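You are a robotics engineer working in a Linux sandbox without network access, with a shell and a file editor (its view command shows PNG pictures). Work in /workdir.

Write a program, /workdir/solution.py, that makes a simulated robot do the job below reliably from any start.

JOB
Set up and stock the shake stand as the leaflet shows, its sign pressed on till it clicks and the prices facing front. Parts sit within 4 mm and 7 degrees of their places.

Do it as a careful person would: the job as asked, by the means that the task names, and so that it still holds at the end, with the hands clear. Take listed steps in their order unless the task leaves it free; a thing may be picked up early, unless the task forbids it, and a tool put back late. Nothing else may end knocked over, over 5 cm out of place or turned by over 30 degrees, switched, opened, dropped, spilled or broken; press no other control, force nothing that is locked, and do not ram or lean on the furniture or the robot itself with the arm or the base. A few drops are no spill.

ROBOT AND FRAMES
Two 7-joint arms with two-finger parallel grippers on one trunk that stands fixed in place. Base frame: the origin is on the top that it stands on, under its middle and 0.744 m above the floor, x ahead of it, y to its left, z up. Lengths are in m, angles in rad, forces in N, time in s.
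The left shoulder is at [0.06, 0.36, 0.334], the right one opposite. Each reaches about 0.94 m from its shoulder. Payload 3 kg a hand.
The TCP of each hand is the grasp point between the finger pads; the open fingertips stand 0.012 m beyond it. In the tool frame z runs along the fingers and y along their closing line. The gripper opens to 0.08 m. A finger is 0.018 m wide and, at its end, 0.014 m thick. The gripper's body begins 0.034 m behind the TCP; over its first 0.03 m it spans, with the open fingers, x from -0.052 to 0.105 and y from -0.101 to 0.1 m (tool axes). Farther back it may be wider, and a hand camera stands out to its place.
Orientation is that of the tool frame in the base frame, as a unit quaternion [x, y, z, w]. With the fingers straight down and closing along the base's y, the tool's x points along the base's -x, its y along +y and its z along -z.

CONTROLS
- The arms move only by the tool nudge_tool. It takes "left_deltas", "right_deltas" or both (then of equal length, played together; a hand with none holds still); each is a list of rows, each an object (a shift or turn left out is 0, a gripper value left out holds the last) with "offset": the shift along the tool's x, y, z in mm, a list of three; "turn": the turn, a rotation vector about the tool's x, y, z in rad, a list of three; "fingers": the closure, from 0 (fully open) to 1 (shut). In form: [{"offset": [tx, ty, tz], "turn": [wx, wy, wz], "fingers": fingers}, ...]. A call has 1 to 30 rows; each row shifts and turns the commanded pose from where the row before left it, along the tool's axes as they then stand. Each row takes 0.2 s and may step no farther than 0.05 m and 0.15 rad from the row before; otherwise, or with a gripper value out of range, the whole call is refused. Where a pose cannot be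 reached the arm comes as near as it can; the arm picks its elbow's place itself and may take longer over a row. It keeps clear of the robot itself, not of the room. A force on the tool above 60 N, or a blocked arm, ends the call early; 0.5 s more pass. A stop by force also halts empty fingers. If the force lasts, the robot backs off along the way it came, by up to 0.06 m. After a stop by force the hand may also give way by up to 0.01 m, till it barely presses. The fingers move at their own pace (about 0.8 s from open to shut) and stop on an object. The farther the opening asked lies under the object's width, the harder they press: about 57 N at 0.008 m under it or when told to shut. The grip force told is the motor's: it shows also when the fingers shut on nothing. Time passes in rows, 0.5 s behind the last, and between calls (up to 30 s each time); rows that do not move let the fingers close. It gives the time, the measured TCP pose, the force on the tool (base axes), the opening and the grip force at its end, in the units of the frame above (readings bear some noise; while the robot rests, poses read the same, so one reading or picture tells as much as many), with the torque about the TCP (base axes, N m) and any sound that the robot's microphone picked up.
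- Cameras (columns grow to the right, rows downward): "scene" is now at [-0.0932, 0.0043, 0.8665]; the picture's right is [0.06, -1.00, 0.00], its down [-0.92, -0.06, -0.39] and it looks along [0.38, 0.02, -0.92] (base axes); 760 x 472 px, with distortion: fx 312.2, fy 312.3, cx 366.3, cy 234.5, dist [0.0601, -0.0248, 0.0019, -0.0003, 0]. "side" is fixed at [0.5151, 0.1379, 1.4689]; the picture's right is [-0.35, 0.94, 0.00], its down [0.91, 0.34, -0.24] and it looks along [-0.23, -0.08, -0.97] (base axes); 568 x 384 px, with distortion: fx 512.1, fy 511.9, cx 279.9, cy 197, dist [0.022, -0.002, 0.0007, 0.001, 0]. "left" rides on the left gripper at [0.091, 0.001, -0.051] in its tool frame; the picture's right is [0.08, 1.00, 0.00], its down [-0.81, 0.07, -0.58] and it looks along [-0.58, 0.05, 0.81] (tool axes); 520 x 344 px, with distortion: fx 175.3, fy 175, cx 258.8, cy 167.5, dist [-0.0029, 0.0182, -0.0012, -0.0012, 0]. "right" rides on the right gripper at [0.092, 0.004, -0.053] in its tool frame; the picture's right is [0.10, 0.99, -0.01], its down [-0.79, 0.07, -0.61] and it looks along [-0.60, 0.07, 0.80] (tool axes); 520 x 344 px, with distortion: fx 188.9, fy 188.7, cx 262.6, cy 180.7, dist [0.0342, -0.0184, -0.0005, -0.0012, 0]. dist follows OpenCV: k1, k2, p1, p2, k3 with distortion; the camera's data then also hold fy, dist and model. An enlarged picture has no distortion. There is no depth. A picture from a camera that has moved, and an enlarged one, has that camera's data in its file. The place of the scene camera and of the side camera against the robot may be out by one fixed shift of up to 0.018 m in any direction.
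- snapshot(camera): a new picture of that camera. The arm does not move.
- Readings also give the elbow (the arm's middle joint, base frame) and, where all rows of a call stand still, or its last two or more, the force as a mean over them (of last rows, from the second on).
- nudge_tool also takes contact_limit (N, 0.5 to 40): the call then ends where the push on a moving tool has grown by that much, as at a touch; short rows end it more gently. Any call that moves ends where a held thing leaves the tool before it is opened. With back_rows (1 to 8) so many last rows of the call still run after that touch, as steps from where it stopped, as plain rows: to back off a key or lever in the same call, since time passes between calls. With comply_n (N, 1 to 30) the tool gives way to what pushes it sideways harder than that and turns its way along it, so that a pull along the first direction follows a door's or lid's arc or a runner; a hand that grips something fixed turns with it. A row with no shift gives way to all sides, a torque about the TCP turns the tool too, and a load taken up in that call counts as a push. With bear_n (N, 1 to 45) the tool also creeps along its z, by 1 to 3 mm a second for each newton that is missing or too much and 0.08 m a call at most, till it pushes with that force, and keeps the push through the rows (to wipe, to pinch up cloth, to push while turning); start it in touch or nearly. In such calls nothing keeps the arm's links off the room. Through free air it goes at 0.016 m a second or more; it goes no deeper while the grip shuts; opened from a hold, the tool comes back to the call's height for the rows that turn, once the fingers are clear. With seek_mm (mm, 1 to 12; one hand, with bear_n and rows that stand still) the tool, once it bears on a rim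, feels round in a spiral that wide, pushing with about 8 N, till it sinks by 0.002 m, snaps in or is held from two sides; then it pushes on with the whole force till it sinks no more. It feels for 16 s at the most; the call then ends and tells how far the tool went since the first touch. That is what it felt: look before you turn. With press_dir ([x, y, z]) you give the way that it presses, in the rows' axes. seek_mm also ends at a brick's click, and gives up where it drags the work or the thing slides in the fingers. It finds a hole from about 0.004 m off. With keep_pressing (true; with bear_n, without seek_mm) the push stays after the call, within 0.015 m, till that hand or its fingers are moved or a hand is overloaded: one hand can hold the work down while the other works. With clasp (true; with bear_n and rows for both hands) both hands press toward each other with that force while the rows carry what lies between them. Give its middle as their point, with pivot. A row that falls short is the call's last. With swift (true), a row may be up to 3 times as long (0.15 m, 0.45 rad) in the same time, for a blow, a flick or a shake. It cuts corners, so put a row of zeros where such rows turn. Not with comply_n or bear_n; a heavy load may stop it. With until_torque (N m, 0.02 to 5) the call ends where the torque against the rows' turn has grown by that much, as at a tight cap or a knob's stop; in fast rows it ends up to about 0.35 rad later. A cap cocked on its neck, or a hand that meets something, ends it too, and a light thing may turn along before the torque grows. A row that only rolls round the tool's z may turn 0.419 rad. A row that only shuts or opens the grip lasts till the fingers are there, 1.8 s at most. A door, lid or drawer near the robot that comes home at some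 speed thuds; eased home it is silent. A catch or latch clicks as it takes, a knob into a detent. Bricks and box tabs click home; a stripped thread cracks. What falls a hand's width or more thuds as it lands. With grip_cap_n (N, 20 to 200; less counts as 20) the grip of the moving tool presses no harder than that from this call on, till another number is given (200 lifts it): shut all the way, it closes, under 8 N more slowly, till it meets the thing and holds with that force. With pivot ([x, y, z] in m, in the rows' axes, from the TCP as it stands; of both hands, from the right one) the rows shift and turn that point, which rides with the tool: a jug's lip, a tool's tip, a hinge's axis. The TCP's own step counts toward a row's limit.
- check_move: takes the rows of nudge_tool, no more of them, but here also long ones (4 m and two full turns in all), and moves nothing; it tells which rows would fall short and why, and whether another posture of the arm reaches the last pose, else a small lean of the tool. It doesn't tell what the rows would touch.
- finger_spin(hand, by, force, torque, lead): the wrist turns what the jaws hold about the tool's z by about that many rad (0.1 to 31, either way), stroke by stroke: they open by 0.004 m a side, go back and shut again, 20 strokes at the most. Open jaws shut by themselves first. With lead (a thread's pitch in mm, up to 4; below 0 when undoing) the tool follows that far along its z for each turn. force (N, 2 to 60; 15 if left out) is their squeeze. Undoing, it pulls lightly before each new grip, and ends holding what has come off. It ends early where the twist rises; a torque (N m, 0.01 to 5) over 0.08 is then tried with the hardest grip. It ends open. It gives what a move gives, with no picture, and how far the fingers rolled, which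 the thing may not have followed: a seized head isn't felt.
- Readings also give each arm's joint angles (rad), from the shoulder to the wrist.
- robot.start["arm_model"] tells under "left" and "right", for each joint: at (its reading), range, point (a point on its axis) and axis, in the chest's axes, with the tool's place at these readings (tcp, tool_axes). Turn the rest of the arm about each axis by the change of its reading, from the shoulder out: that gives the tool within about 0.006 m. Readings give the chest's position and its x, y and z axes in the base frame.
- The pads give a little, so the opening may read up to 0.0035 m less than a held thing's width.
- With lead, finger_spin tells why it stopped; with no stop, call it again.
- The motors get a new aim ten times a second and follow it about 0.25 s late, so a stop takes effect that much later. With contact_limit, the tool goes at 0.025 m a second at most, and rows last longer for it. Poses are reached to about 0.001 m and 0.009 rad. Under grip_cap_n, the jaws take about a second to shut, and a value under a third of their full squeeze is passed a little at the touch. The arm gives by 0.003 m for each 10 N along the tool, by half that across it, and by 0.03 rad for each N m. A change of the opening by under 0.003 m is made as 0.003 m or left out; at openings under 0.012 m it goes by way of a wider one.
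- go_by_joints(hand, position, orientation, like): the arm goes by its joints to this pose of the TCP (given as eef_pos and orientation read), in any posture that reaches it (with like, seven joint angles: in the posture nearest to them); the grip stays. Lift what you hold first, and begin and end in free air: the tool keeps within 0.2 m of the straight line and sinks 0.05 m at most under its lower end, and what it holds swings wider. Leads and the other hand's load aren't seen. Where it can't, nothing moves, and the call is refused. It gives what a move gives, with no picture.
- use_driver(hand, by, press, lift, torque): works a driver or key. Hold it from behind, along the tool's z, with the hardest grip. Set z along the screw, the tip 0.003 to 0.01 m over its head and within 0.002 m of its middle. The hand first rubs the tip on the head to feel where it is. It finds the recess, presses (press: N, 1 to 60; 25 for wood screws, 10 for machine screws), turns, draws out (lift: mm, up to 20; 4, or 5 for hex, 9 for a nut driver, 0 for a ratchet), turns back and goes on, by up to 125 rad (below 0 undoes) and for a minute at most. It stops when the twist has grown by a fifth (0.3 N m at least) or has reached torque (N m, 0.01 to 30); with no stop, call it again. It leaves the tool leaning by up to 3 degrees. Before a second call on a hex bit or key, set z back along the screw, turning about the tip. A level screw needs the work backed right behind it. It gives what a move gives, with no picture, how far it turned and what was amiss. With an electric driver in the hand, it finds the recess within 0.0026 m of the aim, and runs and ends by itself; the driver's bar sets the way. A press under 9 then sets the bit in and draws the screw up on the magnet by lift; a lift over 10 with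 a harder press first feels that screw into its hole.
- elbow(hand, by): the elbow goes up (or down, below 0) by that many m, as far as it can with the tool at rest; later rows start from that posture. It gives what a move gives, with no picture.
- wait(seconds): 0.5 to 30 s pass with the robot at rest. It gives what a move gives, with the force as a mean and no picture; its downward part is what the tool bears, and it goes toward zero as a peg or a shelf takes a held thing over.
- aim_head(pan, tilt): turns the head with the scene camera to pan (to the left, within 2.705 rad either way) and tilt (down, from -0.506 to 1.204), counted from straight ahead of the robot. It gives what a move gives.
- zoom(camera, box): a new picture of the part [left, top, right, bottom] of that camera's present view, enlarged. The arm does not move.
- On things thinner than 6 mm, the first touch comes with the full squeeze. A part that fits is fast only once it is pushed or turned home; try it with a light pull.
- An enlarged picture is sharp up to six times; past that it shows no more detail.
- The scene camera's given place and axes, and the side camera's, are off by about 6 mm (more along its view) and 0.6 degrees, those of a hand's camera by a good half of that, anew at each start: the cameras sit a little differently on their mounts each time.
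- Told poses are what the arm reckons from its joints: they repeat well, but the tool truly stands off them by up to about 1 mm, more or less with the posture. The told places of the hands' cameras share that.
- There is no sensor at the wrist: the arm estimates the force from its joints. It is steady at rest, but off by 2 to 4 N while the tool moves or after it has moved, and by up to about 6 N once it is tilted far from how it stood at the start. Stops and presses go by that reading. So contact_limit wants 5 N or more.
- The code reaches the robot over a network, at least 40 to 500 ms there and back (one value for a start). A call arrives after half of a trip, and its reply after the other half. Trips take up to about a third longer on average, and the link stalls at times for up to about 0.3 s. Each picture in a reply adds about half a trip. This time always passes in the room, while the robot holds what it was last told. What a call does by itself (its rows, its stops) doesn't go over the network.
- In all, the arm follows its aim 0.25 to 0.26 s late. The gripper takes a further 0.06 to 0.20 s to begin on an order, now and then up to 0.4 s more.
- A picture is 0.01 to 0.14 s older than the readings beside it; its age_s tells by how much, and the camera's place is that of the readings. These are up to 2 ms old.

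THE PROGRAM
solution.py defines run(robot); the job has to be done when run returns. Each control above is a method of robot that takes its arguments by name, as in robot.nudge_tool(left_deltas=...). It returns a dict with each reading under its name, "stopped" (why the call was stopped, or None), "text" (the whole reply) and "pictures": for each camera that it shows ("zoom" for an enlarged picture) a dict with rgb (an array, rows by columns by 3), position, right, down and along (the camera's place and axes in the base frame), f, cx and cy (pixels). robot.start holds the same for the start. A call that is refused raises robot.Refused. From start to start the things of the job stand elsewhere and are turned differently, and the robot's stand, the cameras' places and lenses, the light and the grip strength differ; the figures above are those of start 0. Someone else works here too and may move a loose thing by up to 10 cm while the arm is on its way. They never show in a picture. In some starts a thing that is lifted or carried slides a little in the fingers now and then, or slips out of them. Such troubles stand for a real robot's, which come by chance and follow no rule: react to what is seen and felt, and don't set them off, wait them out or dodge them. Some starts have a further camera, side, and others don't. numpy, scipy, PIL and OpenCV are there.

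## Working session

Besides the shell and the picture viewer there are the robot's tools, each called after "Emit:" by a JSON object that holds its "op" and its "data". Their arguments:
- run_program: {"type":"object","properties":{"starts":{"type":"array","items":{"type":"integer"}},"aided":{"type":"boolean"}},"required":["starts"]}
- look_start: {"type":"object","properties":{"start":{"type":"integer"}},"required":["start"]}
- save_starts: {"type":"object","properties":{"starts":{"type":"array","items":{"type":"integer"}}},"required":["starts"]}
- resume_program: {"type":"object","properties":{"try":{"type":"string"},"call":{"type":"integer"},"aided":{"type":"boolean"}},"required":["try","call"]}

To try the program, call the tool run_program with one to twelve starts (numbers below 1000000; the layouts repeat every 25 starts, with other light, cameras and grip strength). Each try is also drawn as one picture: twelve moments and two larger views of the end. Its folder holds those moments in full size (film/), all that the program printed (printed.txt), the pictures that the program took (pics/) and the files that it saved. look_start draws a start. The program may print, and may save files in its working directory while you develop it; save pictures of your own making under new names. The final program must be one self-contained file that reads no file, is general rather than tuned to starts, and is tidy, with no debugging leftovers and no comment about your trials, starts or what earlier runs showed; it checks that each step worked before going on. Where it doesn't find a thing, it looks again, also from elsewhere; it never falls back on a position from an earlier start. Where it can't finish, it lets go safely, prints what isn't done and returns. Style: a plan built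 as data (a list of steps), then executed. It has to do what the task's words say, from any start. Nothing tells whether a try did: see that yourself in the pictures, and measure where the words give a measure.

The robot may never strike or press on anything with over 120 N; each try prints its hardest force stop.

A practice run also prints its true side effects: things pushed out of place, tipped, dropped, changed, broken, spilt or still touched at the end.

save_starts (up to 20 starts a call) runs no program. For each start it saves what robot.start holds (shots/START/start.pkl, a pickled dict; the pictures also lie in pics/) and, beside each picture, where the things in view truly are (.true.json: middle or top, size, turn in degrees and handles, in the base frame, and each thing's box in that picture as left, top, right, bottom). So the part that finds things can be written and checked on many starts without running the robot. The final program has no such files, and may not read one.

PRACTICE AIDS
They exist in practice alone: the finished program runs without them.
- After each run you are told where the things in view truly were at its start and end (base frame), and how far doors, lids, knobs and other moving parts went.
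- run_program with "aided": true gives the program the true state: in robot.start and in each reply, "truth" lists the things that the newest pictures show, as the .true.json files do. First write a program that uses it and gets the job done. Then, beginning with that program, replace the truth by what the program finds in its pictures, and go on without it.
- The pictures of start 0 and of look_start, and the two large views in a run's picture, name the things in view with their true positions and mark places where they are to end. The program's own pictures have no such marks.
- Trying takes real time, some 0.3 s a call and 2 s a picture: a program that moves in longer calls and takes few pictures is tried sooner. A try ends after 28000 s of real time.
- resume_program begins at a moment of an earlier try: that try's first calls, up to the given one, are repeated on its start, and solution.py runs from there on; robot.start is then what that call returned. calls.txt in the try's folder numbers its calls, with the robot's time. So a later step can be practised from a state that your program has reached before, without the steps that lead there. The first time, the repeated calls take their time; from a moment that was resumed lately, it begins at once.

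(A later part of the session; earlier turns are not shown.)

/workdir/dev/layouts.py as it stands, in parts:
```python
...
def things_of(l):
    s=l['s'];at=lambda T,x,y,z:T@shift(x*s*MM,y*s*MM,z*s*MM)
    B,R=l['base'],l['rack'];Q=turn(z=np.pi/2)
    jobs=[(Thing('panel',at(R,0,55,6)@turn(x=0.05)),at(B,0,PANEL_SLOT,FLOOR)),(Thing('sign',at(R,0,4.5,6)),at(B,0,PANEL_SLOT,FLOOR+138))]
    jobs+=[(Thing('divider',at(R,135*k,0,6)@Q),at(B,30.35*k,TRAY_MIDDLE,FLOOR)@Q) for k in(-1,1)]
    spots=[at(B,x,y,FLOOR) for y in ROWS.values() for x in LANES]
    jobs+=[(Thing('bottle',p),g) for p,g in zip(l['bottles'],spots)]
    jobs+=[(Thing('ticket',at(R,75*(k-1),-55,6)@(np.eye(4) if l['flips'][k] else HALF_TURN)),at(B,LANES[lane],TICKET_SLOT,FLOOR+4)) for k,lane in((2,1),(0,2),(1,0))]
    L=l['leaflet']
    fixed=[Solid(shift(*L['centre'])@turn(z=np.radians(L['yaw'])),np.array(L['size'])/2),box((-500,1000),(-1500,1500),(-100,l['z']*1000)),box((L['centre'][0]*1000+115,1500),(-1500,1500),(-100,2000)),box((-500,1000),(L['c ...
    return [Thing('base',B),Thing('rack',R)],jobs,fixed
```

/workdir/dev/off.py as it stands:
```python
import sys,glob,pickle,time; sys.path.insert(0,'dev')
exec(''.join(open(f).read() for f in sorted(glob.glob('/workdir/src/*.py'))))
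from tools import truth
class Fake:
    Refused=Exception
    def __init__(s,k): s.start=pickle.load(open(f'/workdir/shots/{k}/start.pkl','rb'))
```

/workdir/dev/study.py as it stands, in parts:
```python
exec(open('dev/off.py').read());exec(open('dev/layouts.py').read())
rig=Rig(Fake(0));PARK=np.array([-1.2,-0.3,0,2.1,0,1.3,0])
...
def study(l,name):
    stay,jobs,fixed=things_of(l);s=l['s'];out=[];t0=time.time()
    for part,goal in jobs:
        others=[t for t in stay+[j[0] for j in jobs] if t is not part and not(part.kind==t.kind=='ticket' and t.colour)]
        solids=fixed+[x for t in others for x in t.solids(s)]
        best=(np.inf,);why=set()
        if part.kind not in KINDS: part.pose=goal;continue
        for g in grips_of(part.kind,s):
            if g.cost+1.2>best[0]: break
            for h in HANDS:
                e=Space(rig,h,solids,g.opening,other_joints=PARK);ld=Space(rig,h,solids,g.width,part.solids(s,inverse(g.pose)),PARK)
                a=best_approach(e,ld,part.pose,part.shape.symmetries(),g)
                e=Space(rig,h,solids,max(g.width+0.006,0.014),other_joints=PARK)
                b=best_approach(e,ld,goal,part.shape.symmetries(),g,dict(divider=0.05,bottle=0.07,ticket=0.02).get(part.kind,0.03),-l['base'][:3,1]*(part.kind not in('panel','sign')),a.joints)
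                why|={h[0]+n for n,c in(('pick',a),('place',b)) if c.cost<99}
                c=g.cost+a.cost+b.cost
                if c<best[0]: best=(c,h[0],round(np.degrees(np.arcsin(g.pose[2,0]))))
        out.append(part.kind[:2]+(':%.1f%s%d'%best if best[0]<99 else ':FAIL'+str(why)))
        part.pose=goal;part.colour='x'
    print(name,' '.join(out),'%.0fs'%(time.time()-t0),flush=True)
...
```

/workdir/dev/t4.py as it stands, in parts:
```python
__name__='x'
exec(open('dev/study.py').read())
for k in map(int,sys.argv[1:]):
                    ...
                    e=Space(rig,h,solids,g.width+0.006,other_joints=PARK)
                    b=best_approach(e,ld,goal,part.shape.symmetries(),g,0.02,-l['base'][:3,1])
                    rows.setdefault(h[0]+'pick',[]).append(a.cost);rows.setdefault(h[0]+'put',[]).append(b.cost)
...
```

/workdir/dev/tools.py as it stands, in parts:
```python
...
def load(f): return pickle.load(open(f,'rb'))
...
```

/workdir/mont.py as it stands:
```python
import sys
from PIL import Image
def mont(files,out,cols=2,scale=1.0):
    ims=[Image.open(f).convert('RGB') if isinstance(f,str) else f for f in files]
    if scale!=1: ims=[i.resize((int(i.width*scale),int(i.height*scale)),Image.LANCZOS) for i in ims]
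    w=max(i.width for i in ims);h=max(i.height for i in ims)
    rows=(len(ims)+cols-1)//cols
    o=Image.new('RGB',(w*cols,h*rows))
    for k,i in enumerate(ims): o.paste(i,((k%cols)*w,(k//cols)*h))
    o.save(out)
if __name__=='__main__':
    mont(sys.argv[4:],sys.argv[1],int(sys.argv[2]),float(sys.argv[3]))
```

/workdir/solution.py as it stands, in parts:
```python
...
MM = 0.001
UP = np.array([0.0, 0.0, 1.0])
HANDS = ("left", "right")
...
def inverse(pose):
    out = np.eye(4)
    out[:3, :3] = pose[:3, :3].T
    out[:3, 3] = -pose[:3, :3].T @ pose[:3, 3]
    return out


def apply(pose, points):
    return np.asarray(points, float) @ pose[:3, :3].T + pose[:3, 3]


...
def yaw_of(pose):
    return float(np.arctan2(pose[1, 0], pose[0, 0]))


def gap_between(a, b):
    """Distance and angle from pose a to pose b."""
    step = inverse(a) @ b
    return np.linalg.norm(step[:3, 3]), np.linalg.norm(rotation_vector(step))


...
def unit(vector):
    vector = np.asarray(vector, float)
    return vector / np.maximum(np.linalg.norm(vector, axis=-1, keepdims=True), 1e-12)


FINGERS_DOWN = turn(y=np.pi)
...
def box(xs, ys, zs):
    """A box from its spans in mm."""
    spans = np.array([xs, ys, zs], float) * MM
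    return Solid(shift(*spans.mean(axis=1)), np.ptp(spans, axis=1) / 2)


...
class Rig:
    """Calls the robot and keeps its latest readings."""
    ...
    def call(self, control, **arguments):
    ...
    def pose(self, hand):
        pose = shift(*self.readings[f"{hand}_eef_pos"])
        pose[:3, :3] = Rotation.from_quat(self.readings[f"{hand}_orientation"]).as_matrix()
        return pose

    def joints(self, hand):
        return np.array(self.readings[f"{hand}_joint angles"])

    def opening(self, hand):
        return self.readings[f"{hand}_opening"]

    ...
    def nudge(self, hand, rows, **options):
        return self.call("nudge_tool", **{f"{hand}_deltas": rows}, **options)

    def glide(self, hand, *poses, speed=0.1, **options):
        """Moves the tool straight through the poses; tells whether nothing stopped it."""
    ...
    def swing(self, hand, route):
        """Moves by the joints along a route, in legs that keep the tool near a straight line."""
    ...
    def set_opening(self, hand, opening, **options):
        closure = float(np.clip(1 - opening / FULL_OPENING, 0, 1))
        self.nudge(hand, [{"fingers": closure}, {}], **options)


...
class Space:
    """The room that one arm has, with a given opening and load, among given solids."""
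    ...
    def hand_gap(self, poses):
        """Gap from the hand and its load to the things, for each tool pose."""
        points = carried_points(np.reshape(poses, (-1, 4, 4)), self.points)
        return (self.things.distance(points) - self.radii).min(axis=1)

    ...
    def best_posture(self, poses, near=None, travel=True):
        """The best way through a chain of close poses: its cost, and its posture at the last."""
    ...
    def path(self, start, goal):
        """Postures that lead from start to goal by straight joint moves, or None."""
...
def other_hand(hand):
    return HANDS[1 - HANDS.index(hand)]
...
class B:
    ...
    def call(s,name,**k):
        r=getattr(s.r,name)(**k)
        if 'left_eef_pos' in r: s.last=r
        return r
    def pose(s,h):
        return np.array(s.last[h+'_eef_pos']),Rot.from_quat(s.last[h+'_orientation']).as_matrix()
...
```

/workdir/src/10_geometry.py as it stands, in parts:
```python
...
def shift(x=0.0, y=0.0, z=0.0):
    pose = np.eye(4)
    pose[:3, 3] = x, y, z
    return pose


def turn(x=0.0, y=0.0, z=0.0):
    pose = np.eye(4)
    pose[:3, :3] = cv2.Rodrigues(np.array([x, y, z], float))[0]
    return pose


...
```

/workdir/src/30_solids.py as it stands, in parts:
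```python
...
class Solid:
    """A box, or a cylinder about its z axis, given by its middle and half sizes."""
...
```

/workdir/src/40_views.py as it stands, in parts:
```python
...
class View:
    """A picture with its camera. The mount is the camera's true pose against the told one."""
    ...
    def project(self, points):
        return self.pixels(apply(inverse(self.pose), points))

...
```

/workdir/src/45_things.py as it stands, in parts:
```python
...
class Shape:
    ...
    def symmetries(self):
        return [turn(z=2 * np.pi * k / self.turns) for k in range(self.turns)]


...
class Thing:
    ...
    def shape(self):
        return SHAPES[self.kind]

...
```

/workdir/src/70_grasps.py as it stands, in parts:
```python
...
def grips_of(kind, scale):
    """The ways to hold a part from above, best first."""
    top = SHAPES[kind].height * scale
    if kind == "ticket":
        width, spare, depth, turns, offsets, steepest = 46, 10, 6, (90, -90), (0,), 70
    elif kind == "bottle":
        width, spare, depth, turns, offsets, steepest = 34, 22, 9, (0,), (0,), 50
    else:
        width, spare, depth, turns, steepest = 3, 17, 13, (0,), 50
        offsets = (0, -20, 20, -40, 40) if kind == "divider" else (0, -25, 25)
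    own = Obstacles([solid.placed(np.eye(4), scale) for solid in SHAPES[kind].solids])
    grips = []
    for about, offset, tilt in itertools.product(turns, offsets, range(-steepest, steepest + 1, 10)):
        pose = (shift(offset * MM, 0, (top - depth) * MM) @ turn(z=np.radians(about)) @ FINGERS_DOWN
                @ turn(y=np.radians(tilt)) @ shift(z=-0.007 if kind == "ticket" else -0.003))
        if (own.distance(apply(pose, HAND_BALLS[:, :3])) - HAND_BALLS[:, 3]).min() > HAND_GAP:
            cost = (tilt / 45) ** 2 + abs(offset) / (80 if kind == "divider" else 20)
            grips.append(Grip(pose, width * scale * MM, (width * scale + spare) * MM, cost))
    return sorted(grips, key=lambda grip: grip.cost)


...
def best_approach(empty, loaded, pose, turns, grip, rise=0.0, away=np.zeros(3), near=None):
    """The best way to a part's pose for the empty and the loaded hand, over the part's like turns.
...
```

```bash
cd /workdir && python3 - <<'E'
s=open('dev/layouts.py').read()
s=s.replace("Solid(shift(*L['centre'])@turn(z=np.radians(L['yaw'])),np.array(L['size'])/2),","Solid(shift(*L['centre'])@turn(z=np.radians(L['yaw']))@turn(x=-np.arctan2(L['size'][1],L['size'][2]))@shift(y=0.077),np.array([L['size'][0]/2,0.08,np.hypot(*L['size'][1:])/2])),")
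open('dev/layouts.py','w').write(s)
s=open('src/70_grasps.py').read()
s=s.replace("range(-steepest, steepest + 1, 10)","range(-steepest, steepest + 1, 5 if kind == \"ticket\" else 10)")
open('src/70_grasps.py','w').write(s)
s=open('dev/study.py').read()
s=s.replace("(part.kind not in('panel','sign'))","dict(panel=0,sign=0,ticket=0.3,bottle=0.6,divider=0.7)[part.kind]")
open('dev/study.py','w').write(s)
s=open('dev/t4.py').read()
s=s.replace("-l['base'][:3,1])","-l['base'][:3,1]*0.3)").replace(">-0.2]",">0.3]")
open('dev/t4.py','w').write(s)
E
export K=ticket OMP_NUM_THREADS=1 OPENBLAS_NUM_THREADS=1; (timeout 500 python3 dev/study.py 0 1 2 3 4 5 > v/s1.txt 2>&1 &  timeout 500 python3 dev/study.py 6 7 8 9 10 11 > v/s2.txt 2>&1; wait); cat v/s1.txt v/s2.txt; python3 dev/t4.py 4 8
```

```text
0 ti:1.7r30 ti:1.8l40 ti:1.9l45 4s
1 ti:2.3r45 ti:1.3l35 ti:2.7l45 7s
2 ti:1.0l-25 ti:1.1l-25 ti:0.9l-25 3s
3 ti:1.5l-30 ti:1.3l-30 ti:1.6l-30 3s
4 ti:FAIL{'rpick', 'lpick'} ti:FAIL{'lpick'} ti:FAIL{'rpick', 'lpick'} 4s
5 ti:0.9r-25 ti:1.0r-25 ti:1.0r-25 4s
6 ti:1.0l-25 ti:1.4l-25 ti:1.2l-25 5s
7 ti:3.1l50 ti:2.3l-30 ti:FAIL{'lpick'} 5s
8 ti:FAIL{'rpick', 'lpick', 'rplace', 'lplace'} ti:2.0l40 ti:3.0r35 4s
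9 ti:4.1l-25 ti:2.9l-30 ti:FAIL{'lpick'} 5s
10 ti:1.4r-35 ti:1.8l-30 ti:1.8l40 3s
11 ti:1.7r-25 ti:2.5l50 ti:2.2r40 3s
layout 4 1.015
  tilt 20.0 25.0 30.0 35.0 40.0 45.0 50.0 55.0 60.0 65.0 70.0 20.0 25.0 30.0 35.0 40.0 45.0 50.0 55.0 60.0 65.0 70.0
 lpick    -    -    -    -    -    -    -    -    -    -    -    -    -    -    -  1.6  1.0  0.6  0.1  0.3    -    -
  lput    -    -    -    -    -    -    -    -    -    -    -    -    -    -    -    -    -    -    -    -    -    -
 rpick  0.8  1.2  1.6  1.6    -    -    -    -    -    -    -    -    -    -  1.6  1.4  0.8  0.3  0.2  0.4    -    -
  rput    -    -    -    -    -    -    -    -    -    -    -    -    -    -    -    -    -    -    -    -    -    -
   gap  1.3  6.5  6.5  6.6  6.8  7.0  7.3 -0.6 -10.3 -19.6 -28.6 -7.1 -2.1  2.0  5.4  6.8  7.0  7.3  7.6  8.0  8.4  8.9
  tilt 20.0 25.0 30.0 35.0 40.0 45.0 50.0 55.0 60.0 65.0 70.0 20.0 25.0 30.0 35.0 40.0 45.0 50.0 55.0 60.0 65.0 70.0
 lpick    -    -  1.7  1.0    -    -    -    -    -    -    -    -    -  1.7  1.0  0.8  0.2  0.0  0.0  0.3    -    -
  lput    -    -    -    -    -    -    -    -    -    -    -    -    -    -    -    -    -    -    -    -    -    -
 rpick    -    -    -    -    -    -    -    -    -    -    -    -    -    -    -    -    -    -    -    -    -    -
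  rput    -    -    -    -    -    -    -    -    -    -    -    -    -    -    -    -    -    -    -    -    -    -
   gap  1.3  6.5  6.5  6.6  6.8  7.0  7.3 -0.6 -10.3 -19.6 -28.6 -7.1 -2.1  2.0  5.4  6.8  7.0  7.3  7.6  8.0  8.4  8.9
  tilt 20.0 25.0 30.0 35.0 40.0 45.0 50.0 55.0 60.0 65.0 70.0 20.0 25.0 30.0 35.0 40.0 45.0 50.0 55.0 60.0 65.0 70.0
 lpick    -    -    -  2.0    -    -    -    -    -    -    -    -    -    -  2.1  1.2  0.9  0.4  0.0  0.3    -    -
  lput    -    -    -    -    -    -    -    -    -    -    -    -    -    -    -    -    -    -    -    -    -    -
 rpick    -    -    -  1.2    -    -    -    -    -    -    -    -    -    -  1.3  0.6  0.3  0.3  0.4  0.9    -    -
  rput    -    -    -    -    -    -    -    -    -    -    -    -    -    -    -    -    -    -    -    -    -    -
   gap  1.3  6.5  6.5  6.6  6.8  7.0  7.3 -0.6 -10.3 -19.6 -28.6 -7.1 -2.1  2.0  5.4  6.8  7.0  7.3  7.6  8.0  8.4  8.9
layout 8 0.96
  tilt 20.0 25.0 30.0 35.0 40.0 45.0 50.0 55.0 60.0 65.0 70.0 20.0 25.0 30.0 35.0 40.0 45.0 50.0 55.0 60.0 65.0 70.0
 lpick    -    -    -    -    -    -    -    -    -    -    -    -    -    -    -    -    -    -    -    -    -    -
  lput    -  0.3  0.3  0.3  0.3  0.5  1.3    -    -    -    -    -    -  0.3  0.3  0.3  0.3  0.2  0.2  0.5    -    -
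 rpick    -    -    -    -    -    -    -    -    -    -    -    -    -    -    -    -    -    -    -    -    -    -
  rput    -  0.4  0.4  0.3  0.3  0.3  0.7    -    -    -    -    -    -  0.4  0.3  0.3  0.5  1.5    -    -    -    -
   gap -0.4  5.6  5.6  5.7  5.9  6.1  6.0 -3.9 -13.6 -22.9 -31.9 -2.8  2.2  5.6  5.7  5.9  6.1  6.4  6.7  5.5 -1.9 -9.1
  tilt 20.0 25.0 30.0 35.0 40.0 45.0 50.0 55.0 60.0 65.0 70.0 20.0 25.0 30.0 35.0 40.0 45.0 50.0 55.0 60.0 65.0 70.0
 lpick    -    -  1.5  0.9    -    -    -    -    -    -    -    -    -  1.5  0.9  0.7  0.1  0.0  0.0  0.5    -    -
  lput    -  0.3  0.3  0.3  0.3  0.3  0.3    -    -    -    -    -    -  0.3  0.3  0.3  0.3  0.2  0.2  0.1  0.1  0.0
 rpick    -    -    -    -    -    -    -    -    -    -    -    -    -    -    -    -    -    -    -    -    -    -
  rput    -  0.4  0.4  0.4  0.5  1.2    -    -    -    -    -    -    -  0.4  0.4  0.5  1.3    -    -    -    -    -
   gap -0.4  5.6  5.6  5.7  5.9  6.1  6.0 -3.9 -13.6 -22.9 -31.9 -2.8  2.2  5.6  5.7  5.9  6.1  6.4  6.7  7.1  7.5  8.0
  tilt 20.0 25.0 30.0 35.0 40.0 45.0 50.0 55.0 60.0 65.0 70.0 20.0 25.0 30.0 35.0 40.0 45.0 50.0 55.0 60.0 65.0 70.0
 lpick    -    -  2.0  1.3    -    -    -    -    -    -    -    -    -  2.1  1.3  1.0  0.4  0.0  0.0  0.5    -    -
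  lput    -    -    -    -    -    -    -    -    -    -    -    -    -  0.3  0.6    -    -    -    -    -    -    -
 rpick    -    -  3.9  1.7    -    -    -    -    -    -    -    -    -  3.1  1.5    -    -    -    -    -    -    -
  rput    -    -    -    -    -    -    -    -    -    -    -    -    -  0.3  0.6    -    -    -    -    -    -    -
   gap -9.6 -9.1 -8.6 -8.3 -8.3 -8.5 -8.9 -9.6 -13.6 -22.9 -31.9 -2.8  2.2  5.6  5.7  5.9  2.4 -3.9 -8.3 -9.7 -14.1 -21.3
```

```bash
cd /workdir && cat > dev/a1.py <<'E'
import pickle,time
from PIL import Image
PARK=np.array([-1.2,-0.3,0,2.1,0,1.3,0])
KIND={'stand base':'base','punched back panel':'panel','header sign':'sign','lane divider':'divider','price ticket':'ticket','shake bottle':'bottle'}
def run(robot):
    rig=Rig(robot);logf=open('log.txt','w')
    def log(*a): print('%.0f'%rig.readings['t'],*a,file=logf,flush=True)
    n=[0]
    def snap(cam,name,P=None,rad=0.1):
        if P is None: r=rig.call('snapshot',camera=cam);p=r['pictures'][cam]
        else:
            v=View(cam,robot.start['pictures'][cam],np.eye(4))
            if cam in HANDS: v.pose=rig.pose(cam)@inverse(start_pose[cam])@v.told
            c=v.project(P);r=v.focal[0]*rad/apply(inverse(v.pose),P)[2];h=np.minimum(r*v.size/v.size[1],v.size/2);c=np.clip(c,h,v.size-h)
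            r=rig.call('zoom',camera=cam,box=[*(c-h),*(c+h)]);p=r['pictures']['zoom']
        n[0]+=1;d=dict(p);d['camera']=cam;d['truth']=r.get('truth');d['state']={k:v for k,v in rig.readings.items() if k not in('pictures','arm_model')}
        pickle.dump(d,open('p%02d_%s.pkl'%(n[0],name),'wb'))
        return r.get('truth',[])
    start_pose={h:rig.pose(h) for h in HANDS}
    T0=robot.start['truth'];b=[t for t in T0 if t['name']=='stand base'][0];s=b['size'][0]/0.2;z=b['foot_top_z'][0]
    things=[]
    def update(truth,only=None):
        for t in truth:
            k=KIND.get(t['name'])
            if not k or 'size' not in t: continue
            P=shift(*t['centre'])@turn(z=np.radians(t['yaw']+90*(k=='divider')))@shift(z=-SHAPES[k].height*s*MM/2)
            same=[x for x in things if x.kind==k]
            near=min(same,key=lambda x:gap_between(x.pose,P)[0],default=None)
            if near is None or (gap_between(near.pose,P)[0]>0.02 and len(same)<dict(divider=2,ticket=3,bottle=6).get(k,1)): things.append(Thing(k,P));continue
            d=gap_between(near.pose,P)
            if d[0]>0.0015 or near is only: log('  truth',k,'off',(inverse(near.pose)@P)[:3,3].round(4)*1000,'yaw',round(np.degrees(yaw_of(inverse(near.pose)@P)),1),'tilt',t['tilt'])
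            near.pose=P
    update(T0)
    one=lambda k:[t for t in things if t.kind==k][0]
    things.append(Thing('rack',one('sign').pose@HALF_TURN@shift(0,-4.5*s*MM,-6*s*MM)))
    L=[t for t in T0 if 'leaflet' in t['name']][0]
    fixed=[Solid(shift(*L['centre'])@turn(z=np.radians(L['yaw']))@turn(x=-np.arctan2(L['size'][1],L['size'][2]))@shift(y=0.077),np.array([L['size'][0]/2,0.08,np.hypot(*L['size'][1:])/2])),box((-500,1000),(-1500,1500),(-100,z*1000)),box((L['centre'][0]*1000+115,1500),(-1500,1500),(-100,2000)),box((-500,1000),(L['centre'][1]*1000+990,1500),(0,250))]
    solids=lambda skip=():fixed+[x for t in things if t not in skip for x in t.solids(s)]
    def travel(h,q,load=(),skip=()):
        if np.abs(rig.joints(h)-q).max()<0.02: return
        t0=time.time();r=Space(rig,h,solids(skip),rig.opening(h),load).path(rig.joints(h),q);log('  path',r and len(r),'%.1fs'%(time.time()-t0));rig.swing(h,r)
    def st(h,name):
        r=rig.readings;log('  ',name,'open',r[h+'_opening'],'grip',r[h+'_grip_force'],'F',r[h+'_contact_force'],'M',r[h+'_moment'],'stop',r['stopped'],{k:v for k,v in r.items() if 'sound' in k or 'hear' in k})
    travel('right',PARK);travel('left',PARK);update(snap('scene','park'))
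    base=one('base');Q=turn(z=np.pi/2);I=np.eye(4)
    steps=[('panel',(0,PANEL_SLOT,FLOOR),I,34,0),('sign',(0,PANEL_SLOT,FLOOR+138),I,14,0)]+[('divider',(30.35*k,TRAY_MIDDLE,FLOOR),Q,34,0.7) for k in(-1,1)]+[('bottle',(x,y,FLOOR),I,60,0.6) for y in ROWS.values() for x in LANES]+[('ticket',(LANES[k],TICKET_SLOT,FLOOR+3),turn(y=0.05*(k-1)),10,0.3) for k in(1,0,2)]
    done=[]
    for kind,at,rot,entry,away in steps:
        part=[t for t in things if t.kind==kind and t not in done][0];done.append(part)
        if kind=='panel': part.pose=one('rack').pose@shift(0,55*s*MM,6*s*MM)@turn(x=0.05)
        goal=lambda:base.pose@shift(*np.array(at)*s*MM)@rot
        skip=[part]+[t for t in done if t.kind==kind=='ticket'];S=solids(skip);best=(np.inf,);t0=time.time()
        for g in grips_of(kind,s):
            if g.cost+1.2>best[0]: break
            for h in HANDS:
                ld=Space(rig,h,S,g.width,part.solids(s,inverse(g.pose)),PARK)
                a=best_approach(Space(rig,h,S,g.opening,other_joints=PARK),ld,part.pose,part.shape.symmetries(),g)
                if a.cost>99: continue
                c=best_approach(Space(rig,h,S,max(g.width+0.006,0.014),other_joints=PARK),ld,goal(),part.shape.symmetries(),g,entry*MM+0.008,-base.pose[:3,1]*away,a.joints)
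                if g.cost+a.cost+c.cost<best[0]: best=(g.cost+a.cost+c.cost,h,g,a,c)
        log(kind,at,best[:2],'%.1fs'%(time.time()-t0))
        if best[0]>99: continue
        _,h,g,a,c=best
        travel(other_hand(h),PARK);rig.set_opening(h,max(0.05,g.opening));travel(h,a.joints)
        old=part.pose;update(snap(h,kind+'_pick',apply(part.pose,[0,0,part.shape.height*MM*0.7])),part)
        if kind=='panel': part.pose=old
        if kind=='bottle': part.pose[:3,:3]=old[:3,:3]
        rig.set_opening(h,g.opening)
        T=part.pose@a.turn@g.pose
        rig.glide(h,*[shift(*o)@T for o in a.offsets[:0:-1]],shift(z=0.03)@T);rig.glide(h,T,contact_limit=8);st(h,'at part')
        rig.set_opening(h,0);st(h,'shut')
        rig.glide(h,shift(z=0.02)@T,speed=0.04);st(h,'lift')
        rig.glide(h,*[shift(*o)@T for o in a.offsets[1:]]);st(h,'lifted')
        travel(h,c.joints,part.solids(s,inverse(g.pose)),[part]);st(h,'carried')
        part.pose=rig.pose(h)@inverse(a.turn@g.pose)
        update(snap(h,kind+'_put'),part);update(snap('scene',kind+'_put_scene',apply(base.pose,[0,0,0.08]),0.16),part)
        G=goal()
        if kind=='sign':
            off=apply(inverse(base.pose),one('panel').pose[:3,3])-np.array([0,PANEL_SLOT,FLOOR])*s*MM;log('  panel off',off)
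            G=G@shift(off[0],off[1]*2.3)
        T=G@c.turn@g.pose
        rig.glide(h,*[shift(*o)@T for o in c.offsets[:0:-1]]);snap(h,kind+'_entry')
        rig.glide(h,shift(z=-0.003*(kind!='ticket'))@T,contact_limit=8);st(h,'down');log('   left over',((rig.pose(h)-T)[:3,3]*1000).round(1))
        if kind=='sign':
            snap(h,'sign_touch')
            r=rig.nudge(h,[{}]*12,bear_n=45,press_dir=(rig.pose(h)[:3,:3].T@-UP).tolist());st(h,'pressed');log(r['text']);rig.aims[h]=rig.pose(h);log('   left over',((rig.pose(h)-T)[:3,3]*1000).round(1))
        rig.set_opening(h,max(g.width+0.006,0.014));st(h,'open')
        rig.glide(h,*[shift(*o)@T for o in c.offsets[1:]]);st(h,'out')
        part.pose=G@c.turn@inverse(a.turn)
        update(snap(h,kind+'_after'),part)
        if kind in('panel','sign'):
            snap('scene','rack',one('rack').pose[:3,3],0.12)
    travel(h,PARK);update(snap('scene','end',apply(base.pose,[0,0,0.08]),0.16))
E
cat src/*.py dev/a1.py > solution.py
```

```text
(no output)
```

Emit:
{"op": "run_program", "data": {"starts": [5], "aided": true}}

```text
start 5: the program ran to its end; ended at 301 s after 197 calls; force stops 0; side effects: none; picture: runs/008_start5/film.png
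truly, at the start (base frame, m): stand base middle [0.392, -0.178, 0.02], turned 106.0 degrees; punched back panel middle [0.503, 0.143, 0.073], turned -70.0 degrees; lane divider middle [0.416, 0.244, 0.03], turned 110.0 degrees; lane divider middle [0.502, 0.01, 0.03], turned 110.0 degrees; price ticket middle [0.411, 0.109, 0.023], turned 110.0 degrees; shake bottle middle [0.248, -0.358, 0.055], turned 93.0 degrees; shake bottle middle [0.172, -0.616, 0.055], turned -103.0 degrees; price ticket middle [0.435, 0.044, 0.023], turned 110.0 degrees; shake bottle middle [0.293, -0.434, 0.055], turned -85.0 degrees; shake bottle middle [0.347, -0.507, 0.055], turned 24.0 degrees; price ticket middle [0.387, 0.174, 0.023], turned 110.0 degrees; shake bottle middle [0.378, -0.662, 0.055], turned 5.0 degrees; shake bottle middle [0.421, -0.383, 0.055], turned 109.0 degrees; header sign middle [0.463, 0.129, 0.03], turned 110.0 degrees; stand leaflet middle [0.63, -0.555, 0.14], turned -90.0 degrees; slotted block middle [0.459, 0.127, 0.006], turned -70.0 degrees
truly, at the end (base frame, m): stand base middle [0.392, -0.178, 0.02], turned 106.0 degrees; punched back panel middle [0.328, -0.196, 0.08], turned -75.0 degrees; lane divider middle [0.407, -0.2, 0.067], turned 102.0 degrees; lane divider middle [0.502, 0.01, 0.03], turned 110.0 degrees; price ticket middle [0.411, 0.11, 0.023], turned 110.0 degrees; shake bottle middle [0.516, -0.196, 0.055], turned 134.0 degrees; shake bottle middle [0.499, -0.141, 0.055], turned -99.0 degrees; price ticket middle [0.435, 0.044, 0.023], turned 110.0 degrees; shake bottle middle [0.353, -0.129, 0.106], turned -23.0 degrees; shake bottle middle [0.456, -0.23, 0.061], turned 142.0 degrees; price ticket middle [0.387, 0.175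, 0.023], turned 110.0 degrees; shake bottle middle [0.415, -0.173, 0.068], turned 165.0 degrees; shake bottle middle [0.397, -0.118, 0.068], turned 76.0 degrees; header sign middle [0.357, -0.183, 0.046], turned 104.0 degrees; yellow trigger middle [0.324, 0.548, 0.144], turned to -0.0 degrees (shut 0.0, open 20.0); yellow-collared spray head middle [0.324, 0.52, 0.097], turned -90.0 degrees
truly, parts that move: purple trigger turns from 0 (shut) to 20 (open) degrees: -0 at the start, -0 to -0 on the way, -0 at the end; yellow trigger turns from 0 (shut) to 20 (open) degrees: -0 at the start, -0 to -0 on the way, -0 at the end; stapler arm turns from 0 (shut) to 9 (open) degrees: -0 at the start, -0 to -0 on the way, -0 at the end
```

```bash
cd /workdir; head -70 runs/008_start5/log.txt | cut -c1-230
```

```text
0   path 2 0.0s
3   path 3 0.5s
8 panel (0, 72.4, 14.0) (np.float64(0.31607254100929705), 'left') 0.7s
8   path 2 0.0s
12   path 3 0.1s
17   truth panel off [ 0.5 -4.3  0.7] yaw 0.0 tilt 3
22    at part open 0.0201 grip 0.0 F [-0.4, 0.8, 0.1] M [-0.12, 0.01, 0.05] stop None {}
24    shut open 0.0026 grip 27.8 F [-0.2, 0.7, 0.2] M [-0.03, 0.05, 0.08] stop None {}
25    lift open 0.0026 grip 27.8 F [1.0, 0.5, -2.9] M [-0.13, 0.15, 0.0] stop None {}
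26    lifted open 0.0026 grip 28.2 F [0.5, 0.0, -2.0] M [0.0, 0.08, -0.02] stop None {}
26   path 3 0.1s
30    carried open 0.0026 grip 28.1 F [-0.6, 0.7, -1.6] M [-0.3, 0.03, -0.14] stop None {}
30   truth panel off [-0.3 -0.1  0.3] yaw -0.0 tilt 0
30   truth panel off [0. 0. 0.] yaw -0.0 tilt 0
33    down open 0.0026 grip 28.1 F [0.7, 0.5, -2.1] M [-0.19, 0.04, -0.17] stop stopped in row 2 (left hand): the force on the tool changed by as much as was asked; the commanded pose now lies on the row's line, as far along as th
33    left over [ 1.1  0.7 29.9]
35    open open 0.0139 grip 0.1 F [1.0, 0.6, -1.1] M [-0.23, 0.18, -0.07] stop None {}
37    out open 0.0139 grip 0.2 F [0.7, 0.5, -2.2] M [-0.05, 0.13, -0.07] stop None {}
37   truth panel off [-1.   1.7 -0.1] yaw 0.0 tilt 0
37 sign (0, 72.4, 152.0) (np.float64(0.2982041950452782), 'left') 0.6s
37   path 2 0.0s
40   path 3 0.1s
43   truth sign off [0. 0. 0.] yaw 0.0 tilt 0
48    at part open 0.0198 grip 0.1 F [-0.4, 0.2, 1.0] M [-0.12, -0.07, 0.02] stop None {}
49    shut open 0.0033 grip 27.7 F [-0.4, 0.1, 1.1] M [-0.15, -0.08, 0.03] stop None {}
50    lift open 0.0036 grip 28.5 F [-1.2, 0.5, -3.4] M [-0.19, 0.09, 0.02] stop None {}
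52    lifted open 0.0036 grip 27.4 F [1.0, 0.3, -2.2] M [-0.18, 0.25, -0.02] stop None {}
52   path 3 0.1s
54    carried open 0.0036 grip 28.2 F [0.7, 1.1, -0.8] M [-0.19, 0.16, 0.14] stop None {}
54   truth sign off [-0.9  0.7  0.3] yaw -0.1 tilt 0
54   truth sign off [ 1.  -0.3  1. ] yaw 0.0 tilt 0
54   panel off [ 0.0010237  -0.00172468 -0.000125  ]
58    down open 0.0036 grip 28.0 F [0.0, -0.1, 0.3] M [-0.11, 0.0, -0.03] stop stopped in row 2 (left hand): the force on the tool changed by as much as was asked; the commanded pose now lies on the row's line, as far along as the
58    left over [ 0.2  0.1 10.7]
61    pressed open 0.0036 grip 28.1 F [-3.0, 12.9, 44.2] M [-0.11, 0.36, 0.01] stop None {}
61 t: 61.1
left_eef_pos: [0.3331, -0.1959, 0.1921]
left_orientation: [0.602, 0.799, -0.004, 0.009]
left_contact_force: [-3.0, 12.9, 44.2]
left_mean force: [-2.87, 11.32, 37.73]
left_moment: [-0.11, 0.36, 0.01]
left_opening: 0.0036
left_grip_force: 28.1
left_joint angles: [0.777, 0.393, 0.358, 1.951, -0.187, 0.812, -0.054]
left_elbow: [0.177, 0.2051, 0.5968]
right_eef_pos: [0.2317, -0.8024, 0.4503]
right_orientation: [0.564, 0.825, -0.012, 0.019]
right_contact_force: [1.3, -0.4, 0.7]
right_mean force: [1.28, -0.36, 0.61]
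right_moment: [-0.07, 0.1, 0.01]
right_opening: 0.0799
right_grip_force: 0.1
right_joint angles: [-1.176, -0.302, -0.021, 2.103, -0.005, 1.295, 0.003]
right_elbow: [0.053, -0.3469, 0.6601]
left joints allow a turn about the tool's z of: [4.014, -2.269]
chest position: [-0.0, 0.0001, 0.3339]
chest axes: [[1.0, 0.0, 0.0005], [0.0, 1.0, -0.0003], [-0.0005, 0.0003, 1.0]]
head pan, tilt: [-0.372, 1.038]
61    left over [ 1.9 -1.5 10.1]
63    open open 0.0139 grip 0.0 F [0.2, 1.0, 0.5] M [-0.28, 0.05, 0.12] stop None {}
64    out open 0.0139 grip 0.1 F [0.3, 0.6, -1.6] M [-0.14, 0.14, 0.07] stop None {'heard': 'thud'}
64   truth sign off [   0.8  -38.6 -119.2] yaw 2.0 tilt 94
64 divider (-30.35, 3.7, 14.0) (np.float64(0.47817927002617855), 'left') 0.4s
64   path 2 0.0s
67   path 2 0.0s
71   truth divider off [0. 0. 0.] yaw -0.0 tilt 0
76    at part open 0.0198 grip 0.1 F [0.0, 1.0, 0.0] M [-0.18, 0.11, 0.23] stop None {}
77    shut open 0.0026 grip 28.0 F [0.0, 1.0, 0.1] M [-0.19, 0.1, 0.22] stop None {}
79    lift open 0.0026 grip 28.0 F [-0.1, 0.0, -1.0] M [-0.14, 0.13, 0.04] stop None {}
80    lifted open 0.0026 grip 27.6 F [0.2, 0.2, -2.3] M [-0.09, 0.08, -0.12] stop None {}
```

View /workdir/runs/008_start5/film.png

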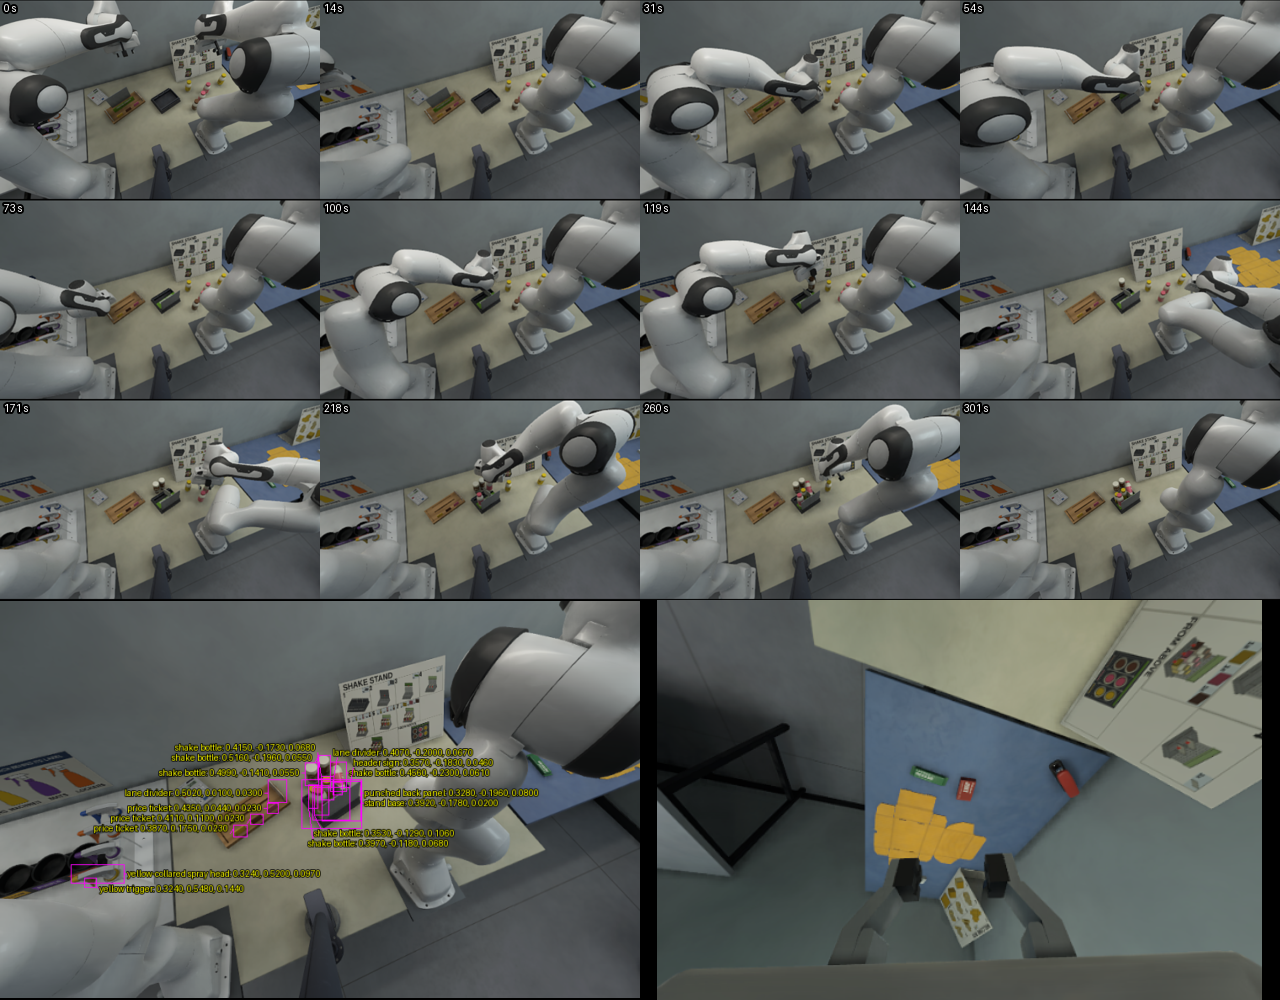

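```bash
cd /workdir && cat > show.py <<'E'
import sys,pickle,numpy as np
from PIL import Image,ImageDraw
from mont import mont
ims=[]
for f in sys.argv[3:]:
    a=pickle.load(open(f,'rb'))['rgb'] if f.endswith('pkl') else np.array(Image.open(f).convert('RGB'))
    a=np.clip(a*(230/np.percentile(a,99)),0,255).astype(np.uint8)
    w=int(520*float(sys.argv[2]));i=Image.fromarray(a).resize((w,w*a.shape[0]//a.shape[1]),Image.LANCZOS);ImageDraw.Draw(i).text((2,2),f.split('/')[-1],fill='red');ims.append(i)
mont(ims,'v/a.png',int(sys.argv[1]))
E
python3 show.py 4 0.8 runs/008_start5/p0[2-9]* runs/008_start5/p1[0-7]*; grep -E "^[0-9]+ [a-z]" runs/008_start5/log.txt
```

```text
8 panel (0, 72.4, 14.0) (np.float64(0.31607254100929705), 'left') 0.7s
37 sign (0, 72.4, 152.0) (np.float64(0.2982041950452782), 'left') 0.6s
61 t: 61.1
64 divider (-30.35, 3.7, 14.0) (np.float64(0.47817927002617855), 'left') 0.4s
89 divider (30.35, 3.7, 14.0) (inf,) 7.1s
89 bottle (-60.7, 30.7, 14.0) (np.float64(1.4572484166821666), 'left') 2.9s
126 bottle (0.0, 30.7, 14.0) (np.float64(1.0916116662492468), 'right') 2.3s
162 bottle (60.7, 30.7, 14.0) (np.float64(1.2731040641032652), 'right') 3.8s
192 bottle (-60.7, -23.3, 14.0) (np.float64(0.9549296271549887), 'right') 2.2s
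224 bottle (0.0, -23.3, 14.0) (np.float64(0.30917231567108683), 'right') 1.3s
252 bottle (60.7, -23.3, 14.0) (np.float64(0.4501514700518035), 'right') 1.5s
283 ticket (0.0, -72.1, 17.0) (inf,) 4.4s
283 ticket (-60.7, -72.1, 17.0) (inf,) 3.7s
283 ticket (60.7, -72.1, 17.0) (inf,) 5.6s
```

View /workdir/v/a.png

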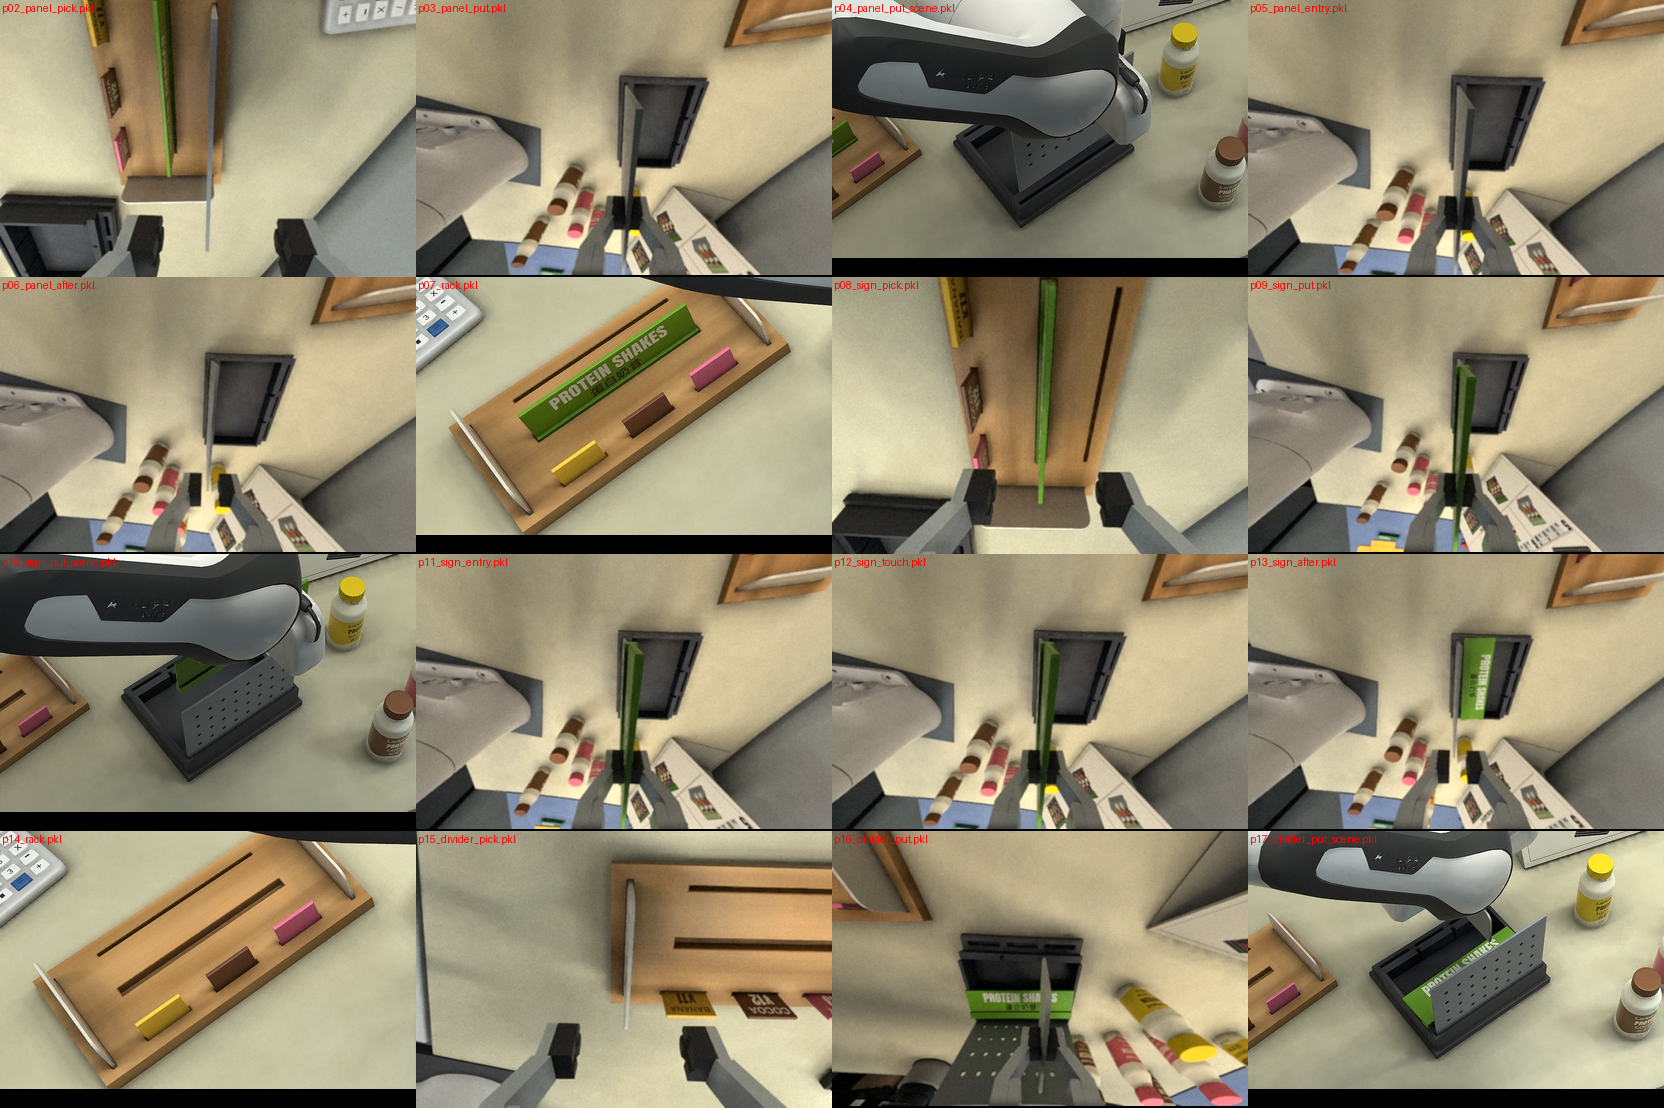

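```bash
cd /workdir && sed -n 20,50p runs/008_start5/calls.txt | cut -c1-150; cat > dev/lib1.py <<'E'
import pickle,time
PARK=np.array([-1.2,-0.3,0,2.1,0,1.3,0])
class Probe:
    def __init__(s,robot):
        s.r=robot
        if 'arm_model' not in robot.start: robot.start['arm_model']=ARM_MODEL
        s.rig=Rig(robot);s.n=0;s.cam={}
    def camera(s,h):
        if h not in s.cam:
            v=View(h,s.rig.call('snapshot',camera=h)['pictures'][h],np.eye(4));s.cam[h]=(v,inverse(s.rig.pose(h))@v.told)
        return s.cam[h]
    def snap(s,cam,name,P=None,rad=0.1):
        rig=s.rig
        if P is None: r=rig.call('snapshot',camera=cam);p=r['pictures'][cam]
        else:
            if cam in HANDS: v,M=s.camera(cam);v.pose=rig.pose(cam)@M
            else: v=View(cam,rig.call('snapshot',camera=cam)['pictures'][cam],np.eye(4))
            c=v.project(P);r=v.focal[0]*rad/apply(inverse(v.pose),P)[2];h=np.minimum(r*v.size/v.size[1],v.size/2);c=np.clip(c,h,v.size-h)
            r=rig.call('zoom',camera=cam,box=[*(c-h),*(c+h)]);p=r['pictures']['zoom']
        s.n+=1;d=dict(p);d['camera']=cam;d['truth']=r.get('truth');d['state']={k:v for k,v in rig.readings.items() if k not in('pictures','arm_model')}
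        pickle.dump(d,open('p%02d_%s.pkl'%(s.n,name),'wb'))
        return r.get('truth',[])
    def travel(s,h,q,load=()):
        sp=Space(s.rig,h,[box((-500,1000),(-1500,1500),(-100,130))],s.rig.opening(h),load)
        if np.shape(q)==(4,4): q=sp.best_posture([q],s.rig.joints(h))[1]
        s.rig.swing(h,sp.path(s.rig.joints(h),q))
    def look(s,h,P,d,dist):
        sp=Space(s.rig,h,[box((-500,1000),(-1500,1500),(-100,130)),box((520,1000),(-1000,-300),(0,300))],0.08);c=s.camera(h)[1][:3,3];best=(np.inf,None);d=unit(d)
        for roll in np.linspace(0,6.28,12,endpoint=False):
            T=shift(*P)@turn(z=np.arctan2(d[1],d[0]))@turn(y=np.arccos(d[2]))@shift(z=dist)@FINGERS_DOWN@turn(z=roll)@turn(y=0.35)@shift(*-c)
            if sp.hand_gap(T)[0]>0.025: best=min(best,sp.best_posture([T],s.rig.joints(h)),key=lambda x:x[0])
        if best[1] is None: print('no look');return False
        s.travel(h,best[1]);return True
E
python3 -c "
import pickle,numpy as np
m=pickle.load(open('shots/0/start.pkl','rb'))['arm_model']
print('ARM_MODEL=',{h:{k:np.array(m[h][k]).tolist() for k in('range','point','axis')} for h in('left','right')})" >> dev/lib1.py
cat > dev/e5.py <<'E'
def run(robot):
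    print(list(robot.start))
    p=Probe(robot);rig=p.rig
    T=shift(0.42,0.2,0.36)@turn(z=-np.pi/2)@FINGERS_DOWN
    rig.glide('left',shift(z=0.15)@rig.pose('left'));p.travel('left',T)
    P=apply(T,[0,0,0.032])+[0,-0.085,0]
    for k,d in enumerate([(0,-1,0),(0,-1,-0.4),(-0.6,-1,-0.3)]):
        if p.look('right',P,d,0.2): p.snap('right','end%d'%k,P,0.03);p.snap('right','all%d'%k,P+[0,0.05,0.02],0.1)
E
cat src/*.py dev/lib1.py dev/e5.py > solution.py
```

```text
20 30.1 s zoom
21 31.3 s nudge_tool
22 31.4 s snapshot
23 33.2 s nudge_tool
24 35.4 s nudge_tool
25 36.7 s nudge_tool
26 36.8 s snapshot
27 36.9 s zoom
28 38.3 s go_by_joints
29 39.7 s nudge_tool
30 41.6 s go_by_joints
31 42.7 s go_by_joints
32 42.8 s zoom
33 44.2 s nudge_tool
34 45.6 s nudge_tool
35 47.6 s nudge_tool
36 48.8 s nudge_tool
37 50.2 s nudge_tool
38 51.6 s nudge_tool
39 52.7 s go_by_joints
40 54.5 s go_by_joints
41 54.6 s snapshot
42 54.7 s zoom
43 56.1 s nudge_tool
44 56.2 s snapshot
45 58.0 s nudge_tool
46 58.1 s snapshot
47 61.1 s nudge_tool
48 62.8 s nudge_tool
49 64.4 s nudge_tool
50 64.5 s snapshot
```

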